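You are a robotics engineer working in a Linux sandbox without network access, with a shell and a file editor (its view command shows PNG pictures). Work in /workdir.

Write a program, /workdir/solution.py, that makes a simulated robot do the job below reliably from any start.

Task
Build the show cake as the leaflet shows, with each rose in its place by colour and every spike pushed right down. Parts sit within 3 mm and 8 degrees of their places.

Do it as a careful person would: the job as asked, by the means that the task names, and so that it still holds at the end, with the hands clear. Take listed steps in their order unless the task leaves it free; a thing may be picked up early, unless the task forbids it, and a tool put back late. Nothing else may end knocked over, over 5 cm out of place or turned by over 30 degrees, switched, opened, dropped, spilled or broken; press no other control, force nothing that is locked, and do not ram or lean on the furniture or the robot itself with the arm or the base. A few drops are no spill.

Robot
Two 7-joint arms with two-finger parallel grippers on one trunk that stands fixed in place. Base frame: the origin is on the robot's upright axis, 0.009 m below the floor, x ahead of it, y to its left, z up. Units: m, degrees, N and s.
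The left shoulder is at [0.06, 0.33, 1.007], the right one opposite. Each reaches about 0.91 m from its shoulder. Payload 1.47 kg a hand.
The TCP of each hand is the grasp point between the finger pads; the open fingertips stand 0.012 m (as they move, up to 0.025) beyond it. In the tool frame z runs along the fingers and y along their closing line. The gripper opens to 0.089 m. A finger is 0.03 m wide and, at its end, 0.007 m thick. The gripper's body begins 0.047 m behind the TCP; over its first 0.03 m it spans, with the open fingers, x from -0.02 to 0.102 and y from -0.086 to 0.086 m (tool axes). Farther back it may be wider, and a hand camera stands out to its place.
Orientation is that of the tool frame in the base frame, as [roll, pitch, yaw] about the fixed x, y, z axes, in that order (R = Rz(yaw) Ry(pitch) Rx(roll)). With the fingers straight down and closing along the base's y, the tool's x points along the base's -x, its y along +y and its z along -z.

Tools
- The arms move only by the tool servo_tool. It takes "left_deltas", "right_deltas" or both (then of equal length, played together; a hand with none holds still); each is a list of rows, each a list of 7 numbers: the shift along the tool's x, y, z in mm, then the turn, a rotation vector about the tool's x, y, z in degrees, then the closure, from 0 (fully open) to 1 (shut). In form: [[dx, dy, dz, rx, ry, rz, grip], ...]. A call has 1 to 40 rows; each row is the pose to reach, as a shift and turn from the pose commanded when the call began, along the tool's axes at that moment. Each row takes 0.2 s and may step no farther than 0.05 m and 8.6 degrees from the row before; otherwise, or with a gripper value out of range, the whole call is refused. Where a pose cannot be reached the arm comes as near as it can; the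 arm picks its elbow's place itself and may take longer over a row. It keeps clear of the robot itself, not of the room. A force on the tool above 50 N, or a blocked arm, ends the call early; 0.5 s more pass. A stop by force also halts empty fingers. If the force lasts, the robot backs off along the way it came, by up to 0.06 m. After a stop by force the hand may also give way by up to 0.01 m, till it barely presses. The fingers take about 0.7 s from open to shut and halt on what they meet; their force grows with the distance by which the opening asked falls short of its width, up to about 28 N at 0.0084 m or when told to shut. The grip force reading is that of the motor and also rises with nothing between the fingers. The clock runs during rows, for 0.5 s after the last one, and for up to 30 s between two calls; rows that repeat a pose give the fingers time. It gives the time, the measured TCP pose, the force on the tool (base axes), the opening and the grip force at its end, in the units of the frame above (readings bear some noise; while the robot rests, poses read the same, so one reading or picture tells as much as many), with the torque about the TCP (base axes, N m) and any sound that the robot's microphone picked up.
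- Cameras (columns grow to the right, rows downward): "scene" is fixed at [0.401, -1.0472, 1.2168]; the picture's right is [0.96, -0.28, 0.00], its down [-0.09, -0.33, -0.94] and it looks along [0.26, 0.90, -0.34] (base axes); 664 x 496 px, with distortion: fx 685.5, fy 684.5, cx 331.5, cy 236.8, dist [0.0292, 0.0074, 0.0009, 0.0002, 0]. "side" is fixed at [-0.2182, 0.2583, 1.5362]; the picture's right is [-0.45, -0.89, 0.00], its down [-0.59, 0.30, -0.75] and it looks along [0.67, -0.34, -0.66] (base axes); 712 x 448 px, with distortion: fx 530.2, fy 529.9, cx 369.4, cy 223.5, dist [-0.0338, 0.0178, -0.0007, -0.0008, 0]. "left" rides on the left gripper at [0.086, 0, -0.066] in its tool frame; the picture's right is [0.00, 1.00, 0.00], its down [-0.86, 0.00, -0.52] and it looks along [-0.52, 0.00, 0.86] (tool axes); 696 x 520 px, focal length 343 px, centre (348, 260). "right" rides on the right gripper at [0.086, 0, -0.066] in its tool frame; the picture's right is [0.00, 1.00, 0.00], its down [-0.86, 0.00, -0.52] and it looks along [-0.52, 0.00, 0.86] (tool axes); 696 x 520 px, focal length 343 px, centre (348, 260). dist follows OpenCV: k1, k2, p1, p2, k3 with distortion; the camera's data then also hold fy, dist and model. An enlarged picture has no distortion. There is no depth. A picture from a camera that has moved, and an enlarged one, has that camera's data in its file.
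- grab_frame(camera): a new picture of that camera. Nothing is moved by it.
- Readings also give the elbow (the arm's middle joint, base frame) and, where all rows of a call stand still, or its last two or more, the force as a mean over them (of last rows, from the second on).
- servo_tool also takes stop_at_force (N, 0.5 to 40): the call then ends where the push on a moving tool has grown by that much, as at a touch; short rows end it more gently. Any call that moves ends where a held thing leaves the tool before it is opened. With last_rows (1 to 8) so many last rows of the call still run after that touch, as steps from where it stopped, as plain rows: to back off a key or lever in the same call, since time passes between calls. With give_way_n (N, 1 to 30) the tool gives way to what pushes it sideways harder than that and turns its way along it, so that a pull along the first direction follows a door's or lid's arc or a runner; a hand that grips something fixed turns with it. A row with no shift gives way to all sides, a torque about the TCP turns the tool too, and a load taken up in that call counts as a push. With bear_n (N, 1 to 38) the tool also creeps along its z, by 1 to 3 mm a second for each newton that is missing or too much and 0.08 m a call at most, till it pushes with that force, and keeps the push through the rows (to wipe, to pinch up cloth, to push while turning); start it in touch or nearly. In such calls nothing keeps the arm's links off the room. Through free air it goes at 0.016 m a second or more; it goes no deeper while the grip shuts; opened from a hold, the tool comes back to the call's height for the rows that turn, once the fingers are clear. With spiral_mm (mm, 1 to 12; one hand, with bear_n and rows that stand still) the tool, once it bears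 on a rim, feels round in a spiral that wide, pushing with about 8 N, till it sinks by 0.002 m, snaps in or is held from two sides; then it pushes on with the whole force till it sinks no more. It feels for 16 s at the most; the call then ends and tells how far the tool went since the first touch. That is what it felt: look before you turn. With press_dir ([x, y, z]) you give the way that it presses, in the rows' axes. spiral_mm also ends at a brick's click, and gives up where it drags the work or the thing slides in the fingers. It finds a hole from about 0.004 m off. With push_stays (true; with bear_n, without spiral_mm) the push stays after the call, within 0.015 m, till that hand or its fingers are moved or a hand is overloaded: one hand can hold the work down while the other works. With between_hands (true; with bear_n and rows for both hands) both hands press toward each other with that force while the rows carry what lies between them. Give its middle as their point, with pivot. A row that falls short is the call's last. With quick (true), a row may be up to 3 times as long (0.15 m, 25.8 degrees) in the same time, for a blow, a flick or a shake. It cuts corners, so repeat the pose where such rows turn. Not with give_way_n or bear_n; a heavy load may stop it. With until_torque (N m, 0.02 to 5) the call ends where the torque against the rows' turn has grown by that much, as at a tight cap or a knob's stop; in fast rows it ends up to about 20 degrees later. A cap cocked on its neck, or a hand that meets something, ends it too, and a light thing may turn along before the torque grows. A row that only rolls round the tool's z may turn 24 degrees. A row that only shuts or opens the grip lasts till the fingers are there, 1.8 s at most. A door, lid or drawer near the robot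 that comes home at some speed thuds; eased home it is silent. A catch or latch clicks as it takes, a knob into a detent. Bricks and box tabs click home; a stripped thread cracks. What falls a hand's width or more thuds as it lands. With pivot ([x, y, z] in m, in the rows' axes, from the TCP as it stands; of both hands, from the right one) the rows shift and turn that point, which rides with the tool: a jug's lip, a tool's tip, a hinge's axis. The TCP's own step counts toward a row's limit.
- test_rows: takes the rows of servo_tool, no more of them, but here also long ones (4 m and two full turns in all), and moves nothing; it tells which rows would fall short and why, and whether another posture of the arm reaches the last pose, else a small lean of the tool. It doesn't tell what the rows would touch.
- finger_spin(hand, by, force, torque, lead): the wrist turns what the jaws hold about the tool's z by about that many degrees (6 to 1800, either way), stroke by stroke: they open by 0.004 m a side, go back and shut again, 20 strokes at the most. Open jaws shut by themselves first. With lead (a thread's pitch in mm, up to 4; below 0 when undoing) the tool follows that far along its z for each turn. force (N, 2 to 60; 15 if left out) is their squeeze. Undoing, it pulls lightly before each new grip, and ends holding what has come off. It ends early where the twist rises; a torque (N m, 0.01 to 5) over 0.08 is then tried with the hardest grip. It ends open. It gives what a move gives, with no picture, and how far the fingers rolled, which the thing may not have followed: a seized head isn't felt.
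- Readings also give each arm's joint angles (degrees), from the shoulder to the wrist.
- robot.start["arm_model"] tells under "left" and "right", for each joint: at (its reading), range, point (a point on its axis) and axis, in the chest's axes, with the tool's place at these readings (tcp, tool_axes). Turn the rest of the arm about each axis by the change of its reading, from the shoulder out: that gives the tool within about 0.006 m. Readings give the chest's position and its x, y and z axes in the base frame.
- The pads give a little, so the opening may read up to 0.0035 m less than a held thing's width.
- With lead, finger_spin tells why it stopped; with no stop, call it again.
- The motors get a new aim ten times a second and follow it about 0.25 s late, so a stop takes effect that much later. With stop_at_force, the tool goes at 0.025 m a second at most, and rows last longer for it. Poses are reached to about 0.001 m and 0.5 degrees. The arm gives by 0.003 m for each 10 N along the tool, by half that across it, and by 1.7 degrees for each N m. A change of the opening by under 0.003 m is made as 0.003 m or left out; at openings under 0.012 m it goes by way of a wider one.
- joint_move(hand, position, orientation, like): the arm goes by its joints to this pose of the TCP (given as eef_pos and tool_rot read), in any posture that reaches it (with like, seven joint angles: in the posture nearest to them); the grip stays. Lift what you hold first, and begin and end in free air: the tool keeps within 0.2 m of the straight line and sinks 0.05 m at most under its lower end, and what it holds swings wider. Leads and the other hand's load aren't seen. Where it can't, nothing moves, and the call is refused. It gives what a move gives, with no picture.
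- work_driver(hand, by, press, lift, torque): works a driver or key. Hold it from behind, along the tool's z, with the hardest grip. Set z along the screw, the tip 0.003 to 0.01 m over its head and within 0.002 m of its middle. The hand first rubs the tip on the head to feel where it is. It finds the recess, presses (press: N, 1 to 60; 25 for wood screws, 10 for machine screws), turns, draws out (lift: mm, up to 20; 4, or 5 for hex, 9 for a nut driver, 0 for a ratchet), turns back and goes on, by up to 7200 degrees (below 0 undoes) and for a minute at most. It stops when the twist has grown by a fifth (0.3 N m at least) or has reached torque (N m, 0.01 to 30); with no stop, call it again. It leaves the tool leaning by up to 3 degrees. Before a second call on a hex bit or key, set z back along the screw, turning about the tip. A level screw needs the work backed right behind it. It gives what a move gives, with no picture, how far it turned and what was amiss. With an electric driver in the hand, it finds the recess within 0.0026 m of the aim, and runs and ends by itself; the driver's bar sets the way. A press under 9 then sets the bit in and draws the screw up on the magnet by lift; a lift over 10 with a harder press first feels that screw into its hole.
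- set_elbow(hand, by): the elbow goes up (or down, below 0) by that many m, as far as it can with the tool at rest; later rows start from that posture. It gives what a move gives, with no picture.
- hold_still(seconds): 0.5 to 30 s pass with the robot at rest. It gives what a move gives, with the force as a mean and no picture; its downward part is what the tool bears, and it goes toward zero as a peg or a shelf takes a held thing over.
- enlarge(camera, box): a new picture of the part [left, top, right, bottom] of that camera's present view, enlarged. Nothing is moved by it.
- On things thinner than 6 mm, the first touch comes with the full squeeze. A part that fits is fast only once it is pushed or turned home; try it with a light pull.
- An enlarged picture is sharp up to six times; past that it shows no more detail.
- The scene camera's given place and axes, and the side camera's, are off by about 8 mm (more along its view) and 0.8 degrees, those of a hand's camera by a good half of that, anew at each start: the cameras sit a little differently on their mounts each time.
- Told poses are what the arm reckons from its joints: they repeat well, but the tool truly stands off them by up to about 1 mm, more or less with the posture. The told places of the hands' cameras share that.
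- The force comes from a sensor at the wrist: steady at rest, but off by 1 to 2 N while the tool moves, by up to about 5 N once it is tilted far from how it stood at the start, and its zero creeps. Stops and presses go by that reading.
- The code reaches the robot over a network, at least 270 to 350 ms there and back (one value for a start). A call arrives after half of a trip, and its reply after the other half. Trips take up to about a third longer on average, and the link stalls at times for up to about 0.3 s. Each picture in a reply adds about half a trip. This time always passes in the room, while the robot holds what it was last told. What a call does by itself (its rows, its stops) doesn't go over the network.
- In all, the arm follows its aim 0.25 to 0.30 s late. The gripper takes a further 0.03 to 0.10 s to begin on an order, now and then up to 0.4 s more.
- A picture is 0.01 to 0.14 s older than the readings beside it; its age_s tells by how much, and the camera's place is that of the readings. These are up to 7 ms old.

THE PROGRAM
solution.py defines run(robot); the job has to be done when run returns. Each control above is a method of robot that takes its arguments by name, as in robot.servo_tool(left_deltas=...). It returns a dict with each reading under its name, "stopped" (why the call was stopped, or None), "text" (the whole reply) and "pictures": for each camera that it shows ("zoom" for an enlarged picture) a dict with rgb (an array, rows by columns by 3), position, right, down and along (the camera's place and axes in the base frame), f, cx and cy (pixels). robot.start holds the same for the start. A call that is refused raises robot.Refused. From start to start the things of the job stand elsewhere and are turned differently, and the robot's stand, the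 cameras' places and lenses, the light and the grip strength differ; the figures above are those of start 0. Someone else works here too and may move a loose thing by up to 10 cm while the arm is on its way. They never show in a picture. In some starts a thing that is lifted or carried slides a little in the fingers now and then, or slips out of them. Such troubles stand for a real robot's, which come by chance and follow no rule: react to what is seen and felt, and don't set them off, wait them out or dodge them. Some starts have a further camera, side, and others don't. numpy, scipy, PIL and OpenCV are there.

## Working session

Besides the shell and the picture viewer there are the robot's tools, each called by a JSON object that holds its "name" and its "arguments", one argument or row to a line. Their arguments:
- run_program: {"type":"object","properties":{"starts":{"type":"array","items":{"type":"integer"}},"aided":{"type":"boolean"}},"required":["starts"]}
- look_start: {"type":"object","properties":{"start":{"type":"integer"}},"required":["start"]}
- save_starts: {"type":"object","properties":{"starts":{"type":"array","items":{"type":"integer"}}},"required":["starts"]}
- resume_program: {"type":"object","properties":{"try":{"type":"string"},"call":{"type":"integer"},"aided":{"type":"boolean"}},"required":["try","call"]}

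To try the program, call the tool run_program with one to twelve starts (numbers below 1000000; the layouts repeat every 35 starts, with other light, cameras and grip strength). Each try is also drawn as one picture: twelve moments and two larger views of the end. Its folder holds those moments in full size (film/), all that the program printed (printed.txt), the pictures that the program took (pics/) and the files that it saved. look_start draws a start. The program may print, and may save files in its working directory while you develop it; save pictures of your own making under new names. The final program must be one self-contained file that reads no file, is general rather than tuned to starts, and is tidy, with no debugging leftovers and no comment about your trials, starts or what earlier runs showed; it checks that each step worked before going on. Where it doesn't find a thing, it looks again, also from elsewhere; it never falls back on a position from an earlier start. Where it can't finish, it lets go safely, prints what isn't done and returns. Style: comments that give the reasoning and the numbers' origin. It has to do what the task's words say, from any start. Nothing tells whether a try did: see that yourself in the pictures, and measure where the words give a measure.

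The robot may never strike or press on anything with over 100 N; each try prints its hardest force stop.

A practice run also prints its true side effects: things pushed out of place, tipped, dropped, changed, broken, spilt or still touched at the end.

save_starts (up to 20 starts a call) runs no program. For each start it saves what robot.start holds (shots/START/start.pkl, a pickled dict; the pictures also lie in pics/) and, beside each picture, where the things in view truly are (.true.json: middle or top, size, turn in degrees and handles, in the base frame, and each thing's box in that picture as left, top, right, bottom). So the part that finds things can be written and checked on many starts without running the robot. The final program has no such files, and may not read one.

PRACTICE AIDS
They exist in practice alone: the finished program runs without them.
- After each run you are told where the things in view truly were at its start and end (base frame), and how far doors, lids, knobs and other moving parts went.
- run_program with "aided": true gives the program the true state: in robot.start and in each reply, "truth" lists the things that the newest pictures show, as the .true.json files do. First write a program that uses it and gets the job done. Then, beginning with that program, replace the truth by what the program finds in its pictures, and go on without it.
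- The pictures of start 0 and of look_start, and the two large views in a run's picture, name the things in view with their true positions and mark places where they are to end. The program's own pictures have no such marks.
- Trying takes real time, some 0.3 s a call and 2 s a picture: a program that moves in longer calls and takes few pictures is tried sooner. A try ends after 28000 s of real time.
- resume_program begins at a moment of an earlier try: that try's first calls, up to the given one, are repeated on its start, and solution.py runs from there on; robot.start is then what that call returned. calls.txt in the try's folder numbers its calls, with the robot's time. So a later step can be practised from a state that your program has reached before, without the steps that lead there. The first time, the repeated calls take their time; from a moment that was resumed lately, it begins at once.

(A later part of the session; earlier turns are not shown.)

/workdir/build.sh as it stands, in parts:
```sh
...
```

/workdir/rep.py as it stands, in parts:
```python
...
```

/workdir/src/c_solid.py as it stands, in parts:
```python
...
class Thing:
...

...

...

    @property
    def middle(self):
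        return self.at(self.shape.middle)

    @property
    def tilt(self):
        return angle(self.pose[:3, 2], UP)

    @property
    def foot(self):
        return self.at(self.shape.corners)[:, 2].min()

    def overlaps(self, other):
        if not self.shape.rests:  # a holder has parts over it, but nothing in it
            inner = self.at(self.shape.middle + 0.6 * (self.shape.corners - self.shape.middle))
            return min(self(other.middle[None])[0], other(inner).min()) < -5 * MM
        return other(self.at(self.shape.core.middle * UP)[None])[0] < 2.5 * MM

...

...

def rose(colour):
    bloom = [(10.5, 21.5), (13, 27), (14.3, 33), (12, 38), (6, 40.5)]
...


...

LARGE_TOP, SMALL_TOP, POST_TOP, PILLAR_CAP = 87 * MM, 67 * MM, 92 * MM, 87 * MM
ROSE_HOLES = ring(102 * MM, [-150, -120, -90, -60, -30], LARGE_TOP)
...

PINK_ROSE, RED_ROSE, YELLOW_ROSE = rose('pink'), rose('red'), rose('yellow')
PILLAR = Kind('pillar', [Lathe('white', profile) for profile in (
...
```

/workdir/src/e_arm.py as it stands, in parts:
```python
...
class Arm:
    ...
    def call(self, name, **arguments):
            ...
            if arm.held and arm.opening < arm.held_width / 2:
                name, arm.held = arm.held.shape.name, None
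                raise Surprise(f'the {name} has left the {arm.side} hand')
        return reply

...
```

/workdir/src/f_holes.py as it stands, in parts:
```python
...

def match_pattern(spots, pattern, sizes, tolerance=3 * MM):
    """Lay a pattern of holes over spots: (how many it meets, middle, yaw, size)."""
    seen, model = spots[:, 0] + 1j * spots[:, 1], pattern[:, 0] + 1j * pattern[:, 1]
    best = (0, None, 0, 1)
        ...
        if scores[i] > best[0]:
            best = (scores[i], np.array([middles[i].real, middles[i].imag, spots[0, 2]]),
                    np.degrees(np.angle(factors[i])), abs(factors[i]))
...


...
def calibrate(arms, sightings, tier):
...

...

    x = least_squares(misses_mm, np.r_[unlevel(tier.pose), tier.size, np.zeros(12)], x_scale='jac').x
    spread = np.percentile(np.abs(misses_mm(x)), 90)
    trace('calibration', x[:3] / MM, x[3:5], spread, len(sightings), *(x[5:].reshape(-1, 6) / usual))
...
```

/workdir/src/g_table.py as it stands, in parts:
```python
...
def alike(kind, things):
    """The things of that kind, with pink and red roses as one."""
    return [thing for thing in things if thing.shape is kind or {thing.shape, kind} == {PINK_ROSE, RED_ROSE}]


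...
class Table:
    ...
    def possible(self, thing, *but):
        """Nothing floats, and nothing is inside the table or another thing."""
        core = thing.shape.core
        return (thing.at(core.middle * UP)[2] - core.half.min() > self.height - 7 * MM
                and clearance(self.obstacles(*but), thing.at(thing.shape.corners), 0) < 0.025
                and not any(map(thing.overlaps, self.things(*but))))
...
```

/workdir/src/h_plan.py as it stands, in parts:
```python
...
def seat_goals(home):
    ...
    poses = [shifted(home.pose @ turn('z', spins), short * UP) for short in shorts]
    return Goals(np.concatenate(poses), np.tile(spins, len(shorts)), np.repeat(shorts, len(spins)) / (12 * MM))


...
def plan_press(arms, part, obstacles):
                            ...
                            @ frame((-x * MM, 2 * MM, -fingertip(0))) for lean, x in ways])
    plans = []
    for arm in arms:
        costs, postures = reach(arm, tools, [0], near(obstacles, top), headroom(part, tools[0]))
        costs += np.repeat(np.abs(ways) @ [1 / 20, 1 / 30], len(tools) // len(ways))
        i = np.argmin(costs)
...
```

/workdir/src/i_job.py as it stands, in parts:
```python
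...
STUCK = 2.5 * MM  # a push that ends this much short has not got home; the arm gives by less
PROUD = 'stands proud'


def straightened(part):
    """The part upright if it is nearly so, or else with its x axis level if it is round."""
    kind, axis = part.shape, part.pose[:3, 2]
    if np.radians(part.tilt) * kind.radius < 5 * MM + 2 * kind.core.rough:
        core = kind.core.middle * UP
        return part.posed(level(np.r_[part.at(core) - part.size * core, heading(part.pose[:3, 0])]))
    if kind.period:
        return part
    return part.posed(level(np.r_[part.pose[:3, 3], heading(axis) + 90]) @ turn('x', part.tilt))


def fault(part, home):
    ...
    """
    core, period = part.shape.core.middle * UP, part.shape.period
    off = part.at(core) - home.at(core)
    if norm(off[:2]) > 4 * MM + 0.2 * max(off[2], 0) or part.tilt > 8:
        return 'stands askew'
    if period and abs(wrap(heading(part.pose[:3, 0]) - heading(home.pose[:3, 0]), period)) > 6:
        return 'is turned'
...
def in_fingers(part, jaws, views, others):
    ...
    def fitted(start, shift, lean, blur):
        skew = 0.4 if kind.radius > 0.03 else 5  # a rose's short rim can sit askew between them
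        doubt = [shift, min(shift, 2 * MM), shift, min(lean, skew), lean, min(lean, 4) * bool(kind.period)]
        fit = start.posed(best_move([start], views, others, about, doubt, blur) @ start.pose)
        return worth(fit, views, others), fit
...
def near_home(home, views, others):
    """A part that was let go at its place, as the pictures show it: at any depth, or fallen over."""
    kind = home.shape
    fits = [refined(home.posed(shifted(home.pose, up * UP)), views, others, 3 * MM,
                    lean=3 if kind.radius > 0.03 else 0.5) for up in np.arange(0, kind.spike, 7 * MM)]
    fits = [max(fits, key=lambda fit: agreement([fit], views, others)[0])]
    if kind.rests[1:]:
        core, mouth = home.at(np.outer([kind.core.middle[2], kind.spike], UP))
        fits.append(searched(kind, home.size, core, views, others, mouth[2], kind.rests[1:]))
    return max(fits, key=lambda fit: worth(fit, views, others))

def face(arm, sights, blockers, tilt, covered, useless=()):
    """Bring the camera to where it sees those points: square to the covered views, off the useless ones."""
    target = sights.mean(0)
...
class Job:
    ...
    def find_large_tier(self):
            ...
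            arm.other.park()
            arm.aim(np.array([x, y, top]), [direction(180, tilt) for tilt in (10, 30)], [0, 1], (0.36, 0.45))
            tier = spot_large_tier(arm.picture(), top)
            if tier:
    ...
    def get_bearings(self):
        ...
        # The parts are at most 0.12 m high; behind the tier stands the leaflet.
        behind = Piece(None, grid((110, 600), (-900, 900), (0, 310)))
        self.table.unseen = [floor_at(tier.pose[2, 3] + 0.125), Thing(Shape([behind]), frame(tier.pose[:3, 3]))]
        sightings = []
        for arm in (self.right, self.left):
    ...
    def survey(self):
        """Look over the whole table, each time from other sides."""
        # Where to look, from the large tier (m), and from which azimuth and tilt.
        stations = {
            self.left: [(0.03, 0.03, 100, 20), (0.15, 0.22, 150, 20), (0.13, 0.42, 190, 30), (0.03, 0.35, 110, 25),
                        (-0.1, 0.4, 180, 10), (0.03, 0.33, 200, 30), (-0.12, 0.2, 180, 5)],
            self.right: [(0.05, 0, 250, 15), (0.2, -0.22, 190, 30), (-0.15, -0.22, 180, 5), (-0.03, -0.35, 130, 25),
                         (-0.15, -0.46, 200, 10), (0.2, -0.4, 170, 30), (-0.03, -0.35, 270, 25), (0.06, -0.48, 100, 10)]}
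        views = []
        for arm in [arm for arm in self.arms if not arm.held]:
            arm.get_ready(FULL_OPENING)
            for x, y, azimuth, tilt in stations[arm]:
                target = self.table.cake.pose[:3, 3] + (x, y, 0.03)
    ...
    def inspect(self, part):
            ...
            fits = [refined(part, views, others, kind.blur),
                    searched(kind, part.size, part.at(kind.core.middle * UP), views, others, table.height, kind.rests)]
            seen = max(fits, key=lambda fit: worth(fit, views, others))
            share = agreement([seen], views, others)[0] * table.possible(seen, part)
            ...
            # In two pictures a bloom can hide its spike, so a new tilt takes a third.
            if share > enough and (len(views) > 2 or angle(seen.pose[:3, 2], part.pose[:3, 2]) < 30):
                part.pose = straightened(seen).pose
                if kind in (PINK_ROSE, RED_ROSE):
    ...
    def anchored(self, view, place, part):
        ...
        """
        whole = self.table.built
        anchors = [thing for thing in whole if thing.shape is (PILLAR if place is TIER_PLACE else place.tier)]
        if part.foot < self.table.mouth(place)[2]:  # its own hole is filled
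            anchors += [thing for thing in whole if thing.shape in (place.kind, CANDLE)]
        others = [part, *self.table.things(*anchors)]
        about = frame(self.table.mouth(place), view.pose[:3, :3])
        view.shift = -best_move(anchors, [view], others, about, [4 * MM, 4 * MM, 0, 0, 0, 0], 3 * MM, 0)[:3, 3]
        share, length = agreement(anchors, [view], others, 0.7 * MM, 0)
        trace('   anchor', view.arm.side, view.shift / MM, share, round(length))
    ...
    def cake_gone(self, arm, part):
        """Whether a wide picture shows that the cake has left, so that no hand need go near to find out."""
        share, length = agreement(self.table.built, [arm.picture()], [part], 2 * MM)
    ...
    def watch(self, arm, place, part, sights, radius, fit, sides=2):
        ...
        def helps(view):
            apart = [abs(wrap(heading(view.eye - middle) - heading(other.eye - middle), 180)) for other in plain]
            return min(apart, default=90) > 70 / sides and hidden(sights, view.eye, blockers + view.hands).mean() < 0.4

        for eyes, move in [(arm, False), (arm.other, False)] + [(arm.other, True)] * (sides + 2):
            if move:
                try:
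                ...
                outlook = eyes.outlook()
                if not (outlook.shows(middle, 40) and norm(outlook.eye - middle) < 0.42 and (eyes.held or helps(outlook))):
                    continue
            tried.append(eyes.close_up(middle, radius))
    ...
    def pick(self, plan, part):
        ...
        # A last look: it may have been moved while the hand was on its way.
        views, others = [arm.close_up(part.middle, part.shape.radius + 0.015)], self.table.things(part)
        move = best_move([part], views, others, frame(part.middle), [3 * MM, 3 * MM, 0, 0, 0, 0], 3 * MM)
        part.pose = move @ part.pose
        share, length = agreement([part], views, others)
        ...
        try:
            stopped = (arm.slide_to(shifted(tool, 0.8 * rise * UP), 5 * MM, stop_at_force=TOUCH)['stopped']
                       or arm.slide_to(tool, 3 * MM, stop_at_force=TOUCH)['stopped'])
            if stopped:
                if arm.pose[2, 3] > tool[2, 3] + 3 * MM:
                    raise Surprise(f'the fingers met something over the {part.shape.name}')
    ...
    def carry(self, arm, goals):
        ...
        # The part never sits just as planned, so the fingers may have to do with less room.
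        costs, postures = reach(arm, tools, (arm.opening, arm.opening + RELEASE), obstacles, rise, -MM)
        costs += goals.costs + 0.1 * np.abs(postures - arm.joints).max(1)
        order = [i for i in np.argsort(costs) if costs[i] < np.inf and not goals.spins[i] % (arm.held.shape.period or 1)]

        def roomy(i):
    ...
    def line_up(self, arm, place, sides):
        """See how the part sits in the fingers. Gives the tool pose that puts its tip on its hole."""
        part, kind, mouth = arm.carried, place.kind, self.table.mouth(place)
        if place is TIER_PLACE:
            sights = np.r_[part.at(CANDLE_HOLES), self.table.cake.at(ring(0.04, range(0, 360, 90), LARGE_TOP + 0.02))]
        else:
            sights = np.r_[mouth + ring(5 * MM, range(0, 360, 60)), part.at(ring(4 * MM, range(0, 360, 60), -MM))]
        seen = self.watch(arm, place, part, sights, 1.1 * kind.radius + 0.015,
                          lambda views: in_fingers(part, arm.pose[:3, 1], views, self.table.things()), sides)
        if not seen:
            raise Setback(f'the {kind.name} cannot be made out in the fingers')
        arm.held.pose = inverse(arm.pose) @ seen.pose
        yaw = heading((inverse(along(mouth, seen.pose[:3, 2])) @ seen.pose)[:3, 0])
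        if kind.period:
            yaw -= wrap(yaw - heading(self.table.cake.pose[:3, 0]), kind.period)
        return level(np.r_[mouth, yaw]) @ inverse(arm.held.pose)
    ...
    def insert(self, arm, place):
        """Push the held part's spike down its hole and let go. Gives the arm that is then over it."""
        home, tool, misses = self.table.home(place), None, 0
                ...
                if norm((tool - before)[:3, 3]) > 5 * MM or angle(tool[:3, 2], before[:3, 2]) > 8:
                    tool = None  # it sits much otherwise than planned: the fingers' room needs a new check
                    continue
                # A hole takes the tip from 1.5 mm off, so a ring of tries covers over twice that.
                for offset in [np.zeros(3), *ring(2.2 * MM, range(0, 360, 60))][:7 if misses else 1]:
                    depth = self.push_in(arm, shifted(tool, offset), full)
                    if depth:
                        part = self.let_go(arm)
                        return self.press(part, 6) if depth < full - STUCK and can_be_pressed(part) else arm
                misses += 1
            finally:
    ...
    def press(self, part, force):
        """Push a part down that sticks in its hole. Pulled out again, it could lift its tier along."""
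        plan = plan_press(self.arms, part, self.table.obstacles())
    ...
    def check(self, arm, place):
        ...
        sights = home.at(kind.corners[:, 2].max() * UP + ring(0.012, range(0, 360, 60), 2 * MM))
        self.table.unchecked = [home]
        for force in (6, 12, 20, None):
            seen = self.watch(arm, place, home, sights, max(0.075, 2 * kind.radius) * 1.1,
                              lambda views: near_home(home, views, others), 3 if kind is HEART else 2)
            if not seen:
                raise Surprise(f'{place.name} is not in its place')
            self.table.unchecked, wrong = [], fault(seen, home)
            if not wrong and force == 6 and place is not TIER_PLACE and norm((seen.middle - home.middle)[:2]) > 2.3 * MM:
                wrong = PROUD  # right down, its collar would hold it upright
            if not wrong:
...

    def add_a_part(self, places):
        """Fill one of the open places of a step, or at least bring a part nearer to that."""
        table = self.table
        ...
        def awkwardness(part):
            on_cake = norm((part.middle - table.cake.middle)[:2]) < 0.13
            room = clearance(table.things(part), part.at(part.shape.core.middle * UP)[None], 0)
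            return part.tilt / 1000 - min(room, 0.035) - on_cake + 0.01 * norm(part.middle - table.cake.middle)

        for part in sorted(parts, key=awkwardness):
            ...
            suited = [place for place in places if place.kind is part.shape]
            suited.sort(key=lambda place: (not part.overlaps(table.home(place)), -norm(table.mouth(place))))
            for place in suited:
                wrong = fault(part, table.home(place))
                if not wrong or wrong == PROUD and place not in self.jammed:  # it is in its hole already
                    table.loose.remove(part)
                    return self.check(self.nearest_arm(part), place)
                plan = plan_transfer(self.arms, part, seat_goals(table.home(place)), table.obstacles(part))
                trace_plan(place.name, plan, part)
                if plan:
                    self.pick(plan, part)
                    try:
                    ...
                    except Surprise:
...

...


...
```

```bash
cd /workdir && cat > e1.py <<'E'
from rep import *
def R(f,*pairs):
    for a,b in pairs: rep('src/'+f,a,b)
rep('src/f_holes.py',"""    x = least_squares(misses_mm, np.r_[unlevel(tier.pose), tier.size, np.zeros(12)], x_scale='jac').x
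""","""    guess = np.r_[unlevel(tier.pose), tier.size, np.zeros(12)]
    x = least_squares(misses_mm, guess, x_scale='jac').x
""")
rep('src/g_table.py',"""    return [thing for thing in things if thing.shape is kind or {thing.shape, kind} == {PINK_ROSE, RED_ROSE}]
""","""    kinds = (PINK_ROSE, RED_ROSE) if kind in (PINK_ROSE, RED_ROSE) else (kind,)
    return [thing for thing in things if thing.shape in kinds]
""")
rep('src/h_plan.py',"""    return Goals(np.concatenate(poses), np.tile(spins, len(shorts)), np.repeat(shorts, len(spins)) / (12 * MM))
""","""    costs = np.repeat(shorts, len(spins)) / (12 * MM)
    return Goals(np.concatenate(poses), np.tile(spins, len(shorts)), costs)
""")
R('i_job.py',
("""        doubt = [shift, min(shift, 2 * MM), shift, min(lean, skew), lean, min(lean, 4) * bool(kind.period)]
""","""        spin = min(lean, 4) if kind.period else 0
        doubt = [shift, min(shift, 2 * MM), shift, min(lean, skew), lean, spin]
"""),
('''"""A part that was let go at its place, as the pictures show it: at any depth, or fallen over."""''',
 '''"""A part let go at its place, as the pictures show it: at any depth, or fallen over."""'''),
("""    fits = [refined(home.posed(shifted(home.pose, up * UP)), views, others, 3 * MM,
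                    lean=3 if kind.radius > 0.03 else 0.5) for up in np.arange(0, kind.spike, 7 * MM)]
""","""    lean = 3 if kind.radius > 0.03 else 0.5  # a round bloom hardly shows a lean
    fits = [refined(home.posed(shifted(home.pose, up * UP)), views, others, 3 * MM, lean=lean)
            for up in np.arange(0, kind.spike, 7 * MM)]
"""),
('''"""Bring the camera to where it sees those points: square to the covered views, off the useless ones."""''',
 '''"""Point the camera at the sights: square to the covered views, away from the useless ones."""'''),
("""            arm.aim(np.array([x, y, top]), [direction(180, tilt) for tilt in (10, 30)], [0, 1], (0.36, 0.45))
""","""            rays = [direction(180, tilt) for tilt in (10, 30)]
            arm.aim(np.array([x, y, top]), rays, [0, 1], (0.36, 0.45))
"""),
("""        behind = Piece(None, grid((110, 600), (-900, 900), (0, 310)))
        self.table.unseen = [floor_at(tier.pose[2, 3] + 0.125), Thing(Shape([behind]), frame(tier.pose[:3, 3]))]
""","""        foot, behind = tier.pose[:3, 3], Piece(None, grid((110, 600), (-900, 900), (0, 310)))
        self.table.unseen = [floor_at(foot[2] + 0.125), Thing(Shape([behind]), frame(foot))]
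"""),
("""        # Where to look, from the large tier (m), and from which azimuth and tilt.
        stations = {
            self.left: [(0.03, 0.03, 100, 20), (0.15, 0.22, 150, 20), (0.13, 0.42, 190, 30), (0.03, 0.35, 110, 25),
                        (-0.1, 0.4, 180, 10), (0.03, 0.33, 200, 30), (-0.12, 0.2, 180, 5)],
            self.right: [(0.05, 0, 250, 15), (0.2, -0.22, 190, 30), (-0.15, -0.22, 180, 5), (-0.03, -0.35, 130, 25),
                         (-0.15, -0.46, 200, 10), (0.2, -0.4, 170, 30), (-0.03, -0.35, 270, 25), (0.06, -0.48, 100, 10)]}
""",""),
("stations[arm]:","SURVEY_STATIONS[arm.side]:"),
("""PROUD = 'stands proud'
""","""PROUD = 'stands proud'

# Where to look, as x and y from the large tier (m), and from which azimuth and tilt.
# Together they show all of the table that the hands reach, each part of it several times.
SURVEY_STATIONS = {
    'left': [(0.03, 0.03, 100, 20), (0.15, 0.22, 150, 20), (0.13, 0.42, 190, 30),
             (0.03, 0.35, 110, 25), (-0.1, 0.4, 180, 10), (0.03, 0.33, 200, 30),
             (-0.12, 0.2, 180, 5)],
    'right': [(0.05, 0, 250, 15), (0.2, -0.22, 190, 30), (-0.15, -0.22, 180, 5),
              (-0.03, -0.35, 130, 25), (-0.15, -0.46, 200, 10), (0.2, -0.4, 170, 30),
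              (-0.03, -0.35, 270, 25), (0.06, -0.48, 100, 10)]}
"""),
("""                    searched(kind, part.size, part.at(kind.core.middle * UP), views, others, table.height, kind.rests)]
""","""                    searched(kind, part.size, part.core, views, others, table.height, kind.rests)]
"""),
("""            if share > enough and (len(views) > 2 or angle(seen.pose[:3, 2], part.pose[:3, 2]) < 30):
""","""            if share > enough and (len(views) > 2 or angle(seen.axis, part.axis) < 30):
"""),
("""        whole = self.table.built
        anchors = [thing for thing in whole if thing.shape is (PILLAR if place is TIER_PLACE else place.tier)]
        if part.foot < self.table.mouth(place)[2]:  # its own hole is filled
            anchors += [thing for thing in whole if thing.shape in (place.kind, CANDLE)]
""","""        kinds = [PILLAR if place is TIER_PLACE else place.tier]
        if part.foot < self.table.mouth(place)[2]:  # its own hole is filled
            kinds += [place.kind, CANDLE]
        anchors = [thing for thing in self.table.built if thing.shape in kinds]
"""),
("""        about = frame(self.table.mouth(place), view.pose[:3, :3])
        view.shift = -best_move(anchors, [view], others, about, [4 * MM, 4 * MM, 0, 0, 0, 0], 3 * MM, 0)[:3, 3]
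""","""        about, doubt = frame(self.table.mouth(place), view.pose[:3, :3]), [4 * MM] * 2 + [0] * 4
        view.shift = -best_move(anchors, [view], others, about, doubt, 3 * MM, roughest=0)[:3, 3]
"""),
("0.7 * MM, 0)","0.7 * MM, roughest=0)"),
('''"""Whether a wide picture shows that the cake has left, so that no hand need go near to find out."""''',
 '''"""Whether a wide picture shows that the cake has left: then no hand need go nearer."""'''),
("""            apart = [abs(wrap(heading(view.eye - middle) - heading(other.eye - middle), 180)) for other in plain]
            return min(apart, default=90) > 70 / sides and hidden(sights, view.eye, blockers + view.hands).mean() < 0.4
""","""            apart = [abs(wrap(heading(view.eye - middle) - heading(other.eye - middle), 180))
                     for other in plain]
            return (min(apart, default=90) > 70 / sides
                    and hidden(sights, view.eye, blockers + view.hands).mean() < 0.4)
"""),
("""                if not (outlook.shows(middle, 40) and norm(outlook.eye - middle) < 0.42 and (eyes.held or helps(outlook))):
""","""                in_view = outlook.shows(middle, 40) and norm(outlook.eye - middle) < 0.42
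                if not (in_view and (eyes.held or helps(outlook))):
"""),
("""        views, others = [arm.close_up(part.middle, part.shape.radius + 0.015)], self.table.things(part)
        move = best_move([part], views, others, frame(part.middle), [3 * MM, 3 * MM, 0, 0, 0, 0], 3 * MM)
""","""        views = [arm.close_up(part.middle, part.shape.radius + 0.015)]
        others = self.table.things(part)
        move = best_move([part], views, others, frame(part.middle), [3 * MM] * 2 + [0] * 4, 3 * MM)
"""),
("""            stopped = (arm.slide_to(shifted(tool, 0.8 * rise * UP), 5 * MM, stop_at_force=TOUCH)['stopped']
                       or arm.slide_to(tool, 3 * MM, stop_at_force=TOUCH)['stopped'])
            if stopped:
""","""            if (arm.slide_to(shifted(tool, 0.8 * rise * UP), 5 * MM, stop_at_force=TOUCH)['stopped']
                    or arm.slide_to(tool, 3 * MM, stop_at_force=TOUCH)['stopped']):
"""),
("""        costs, postures = reach(arm, tools, (arm.opening, arm.opening + RELEASE), obstacles, rise, -MM)
""","""        openings = arm.opening, arm.opening + RELEASE
        costs, postures = reach(arm, tools, openings, obstacles, rise, least=-MM)
"""),
("""        order = [i for i in np.argsort(costs) if costs[i] < np.inf and not goals.spins[i] % (arm.held.shape.period or 1)]
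""","""        fitting = goals.spins % (arm.held.shape.period or 1) == 0
        order = [i for i in np.argsort(costs) if costs[i] < np.inf and fitting[i]]
"""),
('''"""See how the part sits in the fingers. Gives the tool pose that puts its tip on its hole."""''',
 '''"""See how the part sits in the fingers. Gives the tool pose with its tip on its hole."""'''),
("""            sights = np.r_[part.at(CANDLE_HOLES), self.table.cake.at(ring(0.04, range(0, 360, 90), LARGE_TOP + 0.02))]
        else:
            sights = np.r_[mouth + ring(5 * MM, range(0, 360, 60)), part.at(ring(4 * MM, range(0, 360, 60), -MM))]
        seen = self.watch(arm, place, part, sights, 1.1 * kind.radius + 0.015,
                          lambda views: in_fingers(part, arm.pose[:3, 1], views, self.table.things()), sides)
""","""            among_pillars = ring(0.04, range(0, 360, 90), LARGE_TOP + 0.02)
            sights = np.r_[part.at(CANDLE_HOLES), self.table.cake.at(among_pillars)]
        else:
            around = range(0, 360, 60)
            sights = np.r_[mouth + ring(5 * MM, around), part.at(ring(4 * MM, around, -MM))]
        others = self.table.things()
        seen = self.watch(arm, place, part, sights, 1.1 * kind.radius + 0.015,
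                          lambda views: in_fingers(part, arm.pose[:3, 1], views, others), sides)
"""),
("along(mouth, seen.pose[:3, 2])","along(mouth, seen.axis)"),
('''"""Push the held part's spike down its hole and let go. Gives the arm that is then over it."""''',
 '''"""Push the held part's spike down its hole and let go. Gives the arm that ends over it."""'''),
("""                    tool = None  # it sits much otherwise than planned: the fingers' room needs a new check
""","""                    tool = None  # it sits far from as planned: the fingers' room needs a new check
"""),
("""                for offset in [np.zeros(3), *ring(2.2 * MM, range(0, 360, 60))][:7 if misses else 1]:
                    depth = self.push_in(arm, shifted(tool, offset), full)
                    if depth:
                        part = self.let_go(arm)
                        return self.press(part, 6) if depth < full - STUCK and can_be_pressed(part) else arm
""","""                for offset in [np.zeros(3), *ring(2.2 * MM, range(0, 360, 60) if misses else [])]:
                    depth = self.push_in(arm, shifted(tool, offset), full)
                    if depth:
                        part, stuck = self.let_go(arm), depth < full - STUCK
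                        return self.press(part, 6) if stuck and can_be_pressed(part) else arm
"""),
('''"""Push a part down that sticks in its hole. Pulled out again, it could lift its tier along."""''',
 '''"""Push a part down that sticks in its hole. Pulled out, it could lift its tier along."""'''),
("""            seen = self.watch(arm, place, home, sights, max(0.075, 2 * kind.radius) * 1.1,
                              lambda views: near_home(home, views, others), 3 if kind is HEART else 2)
""","""            seen = self.watch(arm, place, home, sights, max(0.075, 2 * kind.radius) * 1.1,
                              lambda views: near_home(home, views, others), sides)
"""),
("""        self.table.unchecked = [home]
""","""        sides = 3 if kind is HEART else 2  # seen from its front, the heart hardly shows a turn
        self.table.unchecked = [home]
"""),
("""            if not wrong and force == 6 and place is not TIER_PLACE and norm((seen.middle - home.middle)[:2]) > 2.3 * MM:
""","""            leans = place is not TIER_PLACE and norm((seen.middle - home.middle)[:2]) > 2.3 * MM
            if leans and not wrong and force == 6:
"""),
("""            on_cake = norm((part.middle - table.cake.middle)[:2]) < 0.13
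            room = clearance(table.things(part), part.at(part.shape.core.middle * UP)[None], 0)
            return part.tilt / 1000 - min(room, 0.035) - on_cake + 0.01 * norm(part.middle - table.cake.middle)
""","""            \"\"\"What lies on the cake goes first, then what stands upright and free.\"\"\"
            away = part.middle - table.cake.middle
            room = clearance(table.things(part), part.core[None], 0)
            return part.tilt / 1000 - min(room, 0.035) - (norm(away[:2]) < 0.13) + 0.01 * norm(away)
"""),
("""            suited.sort(key=lambda place: (not part.overlaps(table.home(place)), -norm(table.mouth(place))))
            for place in suited:
                wrong = fault(part, table.home(place))
                if not wrong or wrong == PROUD and place not in self.jammed:  # it is in its hole already
                    table.loose.remove(part)
                    return self.check(self.nearest_arm(part), place)
                plan = plan_transfer(self.arms, part, seat_goals(table.home(place)), table.obstacles(part))
                trace_plan(place.name, plan, part)
                if plan:
                    self.pick(plan, part)
                    try:
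                        arm = self.insert(plan.arm, place)
                    except Surprise:
                        if not plan.arm.held:
                            raise
                        self.survey()
                        arm = self.insert(plan.arm, place)
                    return self.check(arm, place)
""","""            suited.sort(key=lambda place: (not part.overlaps(table.home(place)),
                                           -norm(table.mouth(place))))
            for place in suited:
                home = table.home(place)
                wrong = fault(part, home)
                if not wrong or wrong == PROUD and place not in self.jammed:  # it is in already
                    table.loose.remove(part)
                    return self.check(self.nearest_arm(part), place)
                plan = plan_transfer(self.arms, part, seat_goals(home), table.obstacles(part))
                trace_plan(place.name, plan, part)
                if plan:
                    return self.seat(plan, part, place)
"""),
("""    def add_a_part(self, places):
""","""    def seat(self, plan, part, place):
        self.pick(plan, part)
        try:
            arm = self.insert(plan.arm, place)
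        except Surprise:
            if not plan.arm.held:
                raise
            self.survey()  # the free hand looks for what has changed
            arm = self.insert(plan.arm, place)
        self.check(arm, place)

    def add_a_part(self, places):
"""),
('''"""Work through the steps. After a setback, go on from whatever the cameras then show."""''',
 '''"""Work through the steps. After a setback, go on from whatever the cameras then show."""'''),
("""                self.lay_down(arm, rest_goals(self.table, arm.carried, arm.chain.shoulder, anyhow=True))
""","""                goals = rest_goals(self.table, arm.carried, arm.chain.shoulder, anyhow=True)
                self.lay_down(arm, goals)
"""),
("""                    # The fingers pass close by the heart with two of the candles, and it turns easily.
""","""                    # The heart turns easily, and two candles bring the fingers close by it.
"""),
("""                stale |= isinstance(setback, Surprise)
""","""                stale |= isinstance(setback, Surprise)
            except (ValueError, IndexError, cv2.error) as error:
                print(f'Setback: what the cameras show makes no sense ({error}).')
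                trace('EXCEPTION', __import__('traceback').format_exc())
                stale = True
"""),
("""    kind, axis = part.shape, part.pose[:3, 2]
    if np.radians(part.tilt) * kind.radius < 5 * MM + 2 * kind.core.rough:
        core = kind.core.middle * UP
        return part.posed(level(np.r_[part.at(core) - part.size * core, heading(part.pose[:3, 0])]))
    if kind.period:
        return part
    return part.posed(level(np.r_[part.pose[:3, 3], heading(axis) + 90]) @ turn('x', part.tilt))
""","""    kind = part.shape
    if np.radians(part.tilt) * kind.radius < 5 * MM + 2 * kind.core.rough:
        tip = part.core - part.size * kind.core.middle * UP
        return part.posed(level(np.r_[tip, part.yaw]))
    if kind.period:
        return part
    upright = level(np.r_[part.pose[:3, 3], heading(part.axis) + 90])
    return part.posed(upright @ turn('x', part.tilt))
"""),
("""    core, period = part.shape.core.middle * UP, part.shape.period
    off = part.at(core) - home.at(core)
""","""    off, period = part.core - home.core, part.shape.period
"""),
("wrap(heading(part.pose[:3, 0]) - heading(home.pose[:3, 0]), period)","wrap(part.yaw - home.yaw, period)"),
("""    kind, axis = part.shape, part.pose[:3, 2]
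    across,""","""    kind, axis = part.shape, part.axis
    across,"""),
("heading(self.table.cake.pose[:3, 0])","self.table.cake.yaw"),
("""        core, mouth = home.at(np.outer([kind.core.middle[2], kind.spike], UP))
        fits.append(searched(kind, home.size, core, views, others, mouth[2], kind.rests[1:]))
""","""        icing = home.at(kind.spike * UP)[2]
        fits.append(searched(kind, home.size, home.core, views, others, icing, kind.rests[1:]))
"""),
)
R('c_solid.py',("""    @property
    def tilt(self):
        return angle(self.pose[:3, 2], UP)
""","""    @property
    def core(self):
        return self.at(self.shape.core.middle * UP)

    @property
    def axis(self):
        return self.pose[:3, 2]

    @property
    def tilt(self):
        return angle(self.axis, UP)

    @property
    def yaw(self):
        return heading(self.pose[:3, 0])
"""),("other(self.at(self.shape.core.middle * UP)[None])","other(self.core[None])"))
R('g_table.py',("""        core = thing.shape.core
        return (thing.at(core.middle * UP)[2] - core.half.min() > self.height - 7 * MM
""","""        return (thing.core[2] - thing.shape.core.half.min() > self.height - 7 * MM
"""))
E
python3 e1.py; cat > final.sh <<'E'
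cat src/[a-z]_*.py | grep -v '^ *trace' > solution.py; python3 -c "import ast;ast.parse(open('solution.py').read())"; cp solution.py old/final$(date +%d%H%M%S).py; awk 'length>100{print NR": "$0}' solution.py; grep -n trace solution.py; wc solution.py
E
sh final.sh; cat > lint.py <<'E'
import ast,re,collections,builtins,symtable
s=open('solution.py').read();T=ast.parse(s)
loads=collections.Counter()
for n in ast.walk(T):
    if isinstance(n,ast.Name) and isinstance(n.ctx,ast.Load): loads[n.id]+=1
    if isinstance(n,ast.Attribute) and isinstance(n.ctx,ast.Load): loads[n.attr]+=1
for n in ast.walk(T):
    if isinstance(n,(ast.FunctionDef,ast.ClassDef)) and not loads[n.name] and not n.name.startswith('__'): print('unused def',n.name)
    if isinstance(n,ast.Attribute) and isinstance(n.ctx,ast.Store) and not loads[n.attr]: print('unused attr',n.attr)
    if isinstance(n,ast.Name) and isinstance(n.ctx,ast.Store) and not loads[n.id] and n.id!='_': print('unused name',n.id)
    if isinstance(n,ast.FunctionDef):
        L={m.id for m in ast.walk(n) if isinstance(m,ast.Name) and isinstance(m.ctx,ast.Load)}
        S={m.id for m in ast.walk(n) if isinstance(m,ast.Name) and isinstance(m.ctx,ast.Store)}|{a.arg for a in n.args.args}
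        if S-L-{'_','self'}: print('unused local',n.name,S-L-{'_','self'})
top=symtable.symtable(s,'s','exec');G={x.get_name() for x in top.get_symbols() if x.is_assigned() or x.is_imported() or x.is_namespace()}
def walk(t):
    for x in t.get_symbols():
        if x.is_global() and x.get_name() not in G and not hasattr(builtins,x.get_name()): print('undefined',t.get_name(),x.get_name())
        if t.get_type()=='function' and x.is_local() and x.get_name() in G and len(x.get_name())>2 and x.get_name() in {n.name for n in T.body if hasattr(n,'name')}: print('shadows',t.get_name(),x.get_name())
    for c in t.get_children(): walk(c)
walk(top)
for m in re.finditer(r'\n{4,}| +\n',s): print('space at line',s[:m.start()].count('\n')+1)
E
python3 lint.py
```

```text
  2192  13444 106689 solution.py
unused def run
unused name PILLAR_CAP
shadows __call__ near
shadows crossed near
shadows support reach
shadows searched reach
shadows match_pattern spots
shadows rim_middle reach
shadows rose_kind rose
shadows follow_cake reach
shadows fits near
shadows free_spots near
```

```bash
cd /workdir && cat > e1.py <<'E'
from rep import *
import re
rep('src/c_solid.py',"LARGE_TOP, SMALL_TOP, POST_TOP, PILLAR_CAP = 87 * MM, 67 * MM, 92 * MM, 87 * MM","LARGE_TOP, SMALL_TOP, POST_TOP = 87 * MM, 67 * MM, 92 * MM")
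rep('src/c_solid.py',"def rose(colour):","def rose_model(colour):")
rep('src/c_solid.py',"rose('pink'), rose('red'), rose('yellow')","map(rose_model, ('pink', 'red', 'yellow'))")
for f in('src/h_plan.py','src/i_job.py'):
    s=open(f).read();s=re.sub(r'(?<![\w.])near\(','nearby(',s);s=re.sub(r'(?<![\w.])reach\(','landings(',s);open(f,'w').write(s)
rep('src/f_holes.py','''def match_pattern(spots, pattern, sizes, tolerance=3 * MM):
    """Lay a pattern of holes over spots: (how many it meets, middle, yaw, size)."""
    seen, model = spots[:, 0] + 1j * spots[:, 1],''','''def match_pattern(marks, pattern, sizes, tolerance=3 * MM):
    """Lay a pattern of holes over marks: (how many it meets, middle, yaw, size)."""
    seen, model = marks[:, 0] + 1j * marks[:, 1],''')
rep('src/f_holes.py',"spots[0, 2]","marks[0, 2]")
rep('src/e_arm.py',"""                name, arm.held = arm.held.shape.name, None
                raise Surprise(f'the {name} has left the {arm.side} hand')""","""                lost, arm.held = arm.held.shape.name, None
                raise Surprise(f'the {lost} has left the {arm.side} hand')""")
E
python3 e1.py; sh final.sh; python3 lint.py; sh build.sh; timeout 400 python3 tf.py '028_start1094'
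```

```text
1658:         costs, postures = landings(arm, tools, [0], nearby(obstacles, top), headroom(part, tools[0]))
  2192  13441 106700 solution.py
unused def run
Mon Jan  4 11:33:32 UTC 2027
028_start1094/d073 t11 leaf [49] sma71 can57 pin76 red59 pil86 hea87 yel84 DOUBT MISS EXTRA
028_start1094/d428 t7 leaf [39] sma74 can63 hea85 DOUBT MISS EXTRA
```

```bash
cd /workdir && cat > e1.py <<'E'
from rep import *
rep('src/h_plan.py',"""    plans = []
    for arm in arms:
        costs, postures = landings(arm, tools, [0], nearby(obstacles, top), headroom(part, tools[0]))
""","""    plans, obstacles = [], nearby(obstacles, top)
    for arm in arms:
        costs, postures = landings(arm, tools, [0], obstacles, headroom(part, tools[0]))
""")
E
python3 e1.py; sh build.sh; python3 -c "print([(n,n%35) for n in (1094,1103,1124,1136,1173,107,114,120,122,143)])"
```

```text
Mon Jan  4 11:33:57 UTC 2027
[(1094, 9), (1103, 18), (1124, 4), (1136, 16), (1173, 18), (107, 2), (114, 9), (120, 15), (122, 17), (143, 3)]
```

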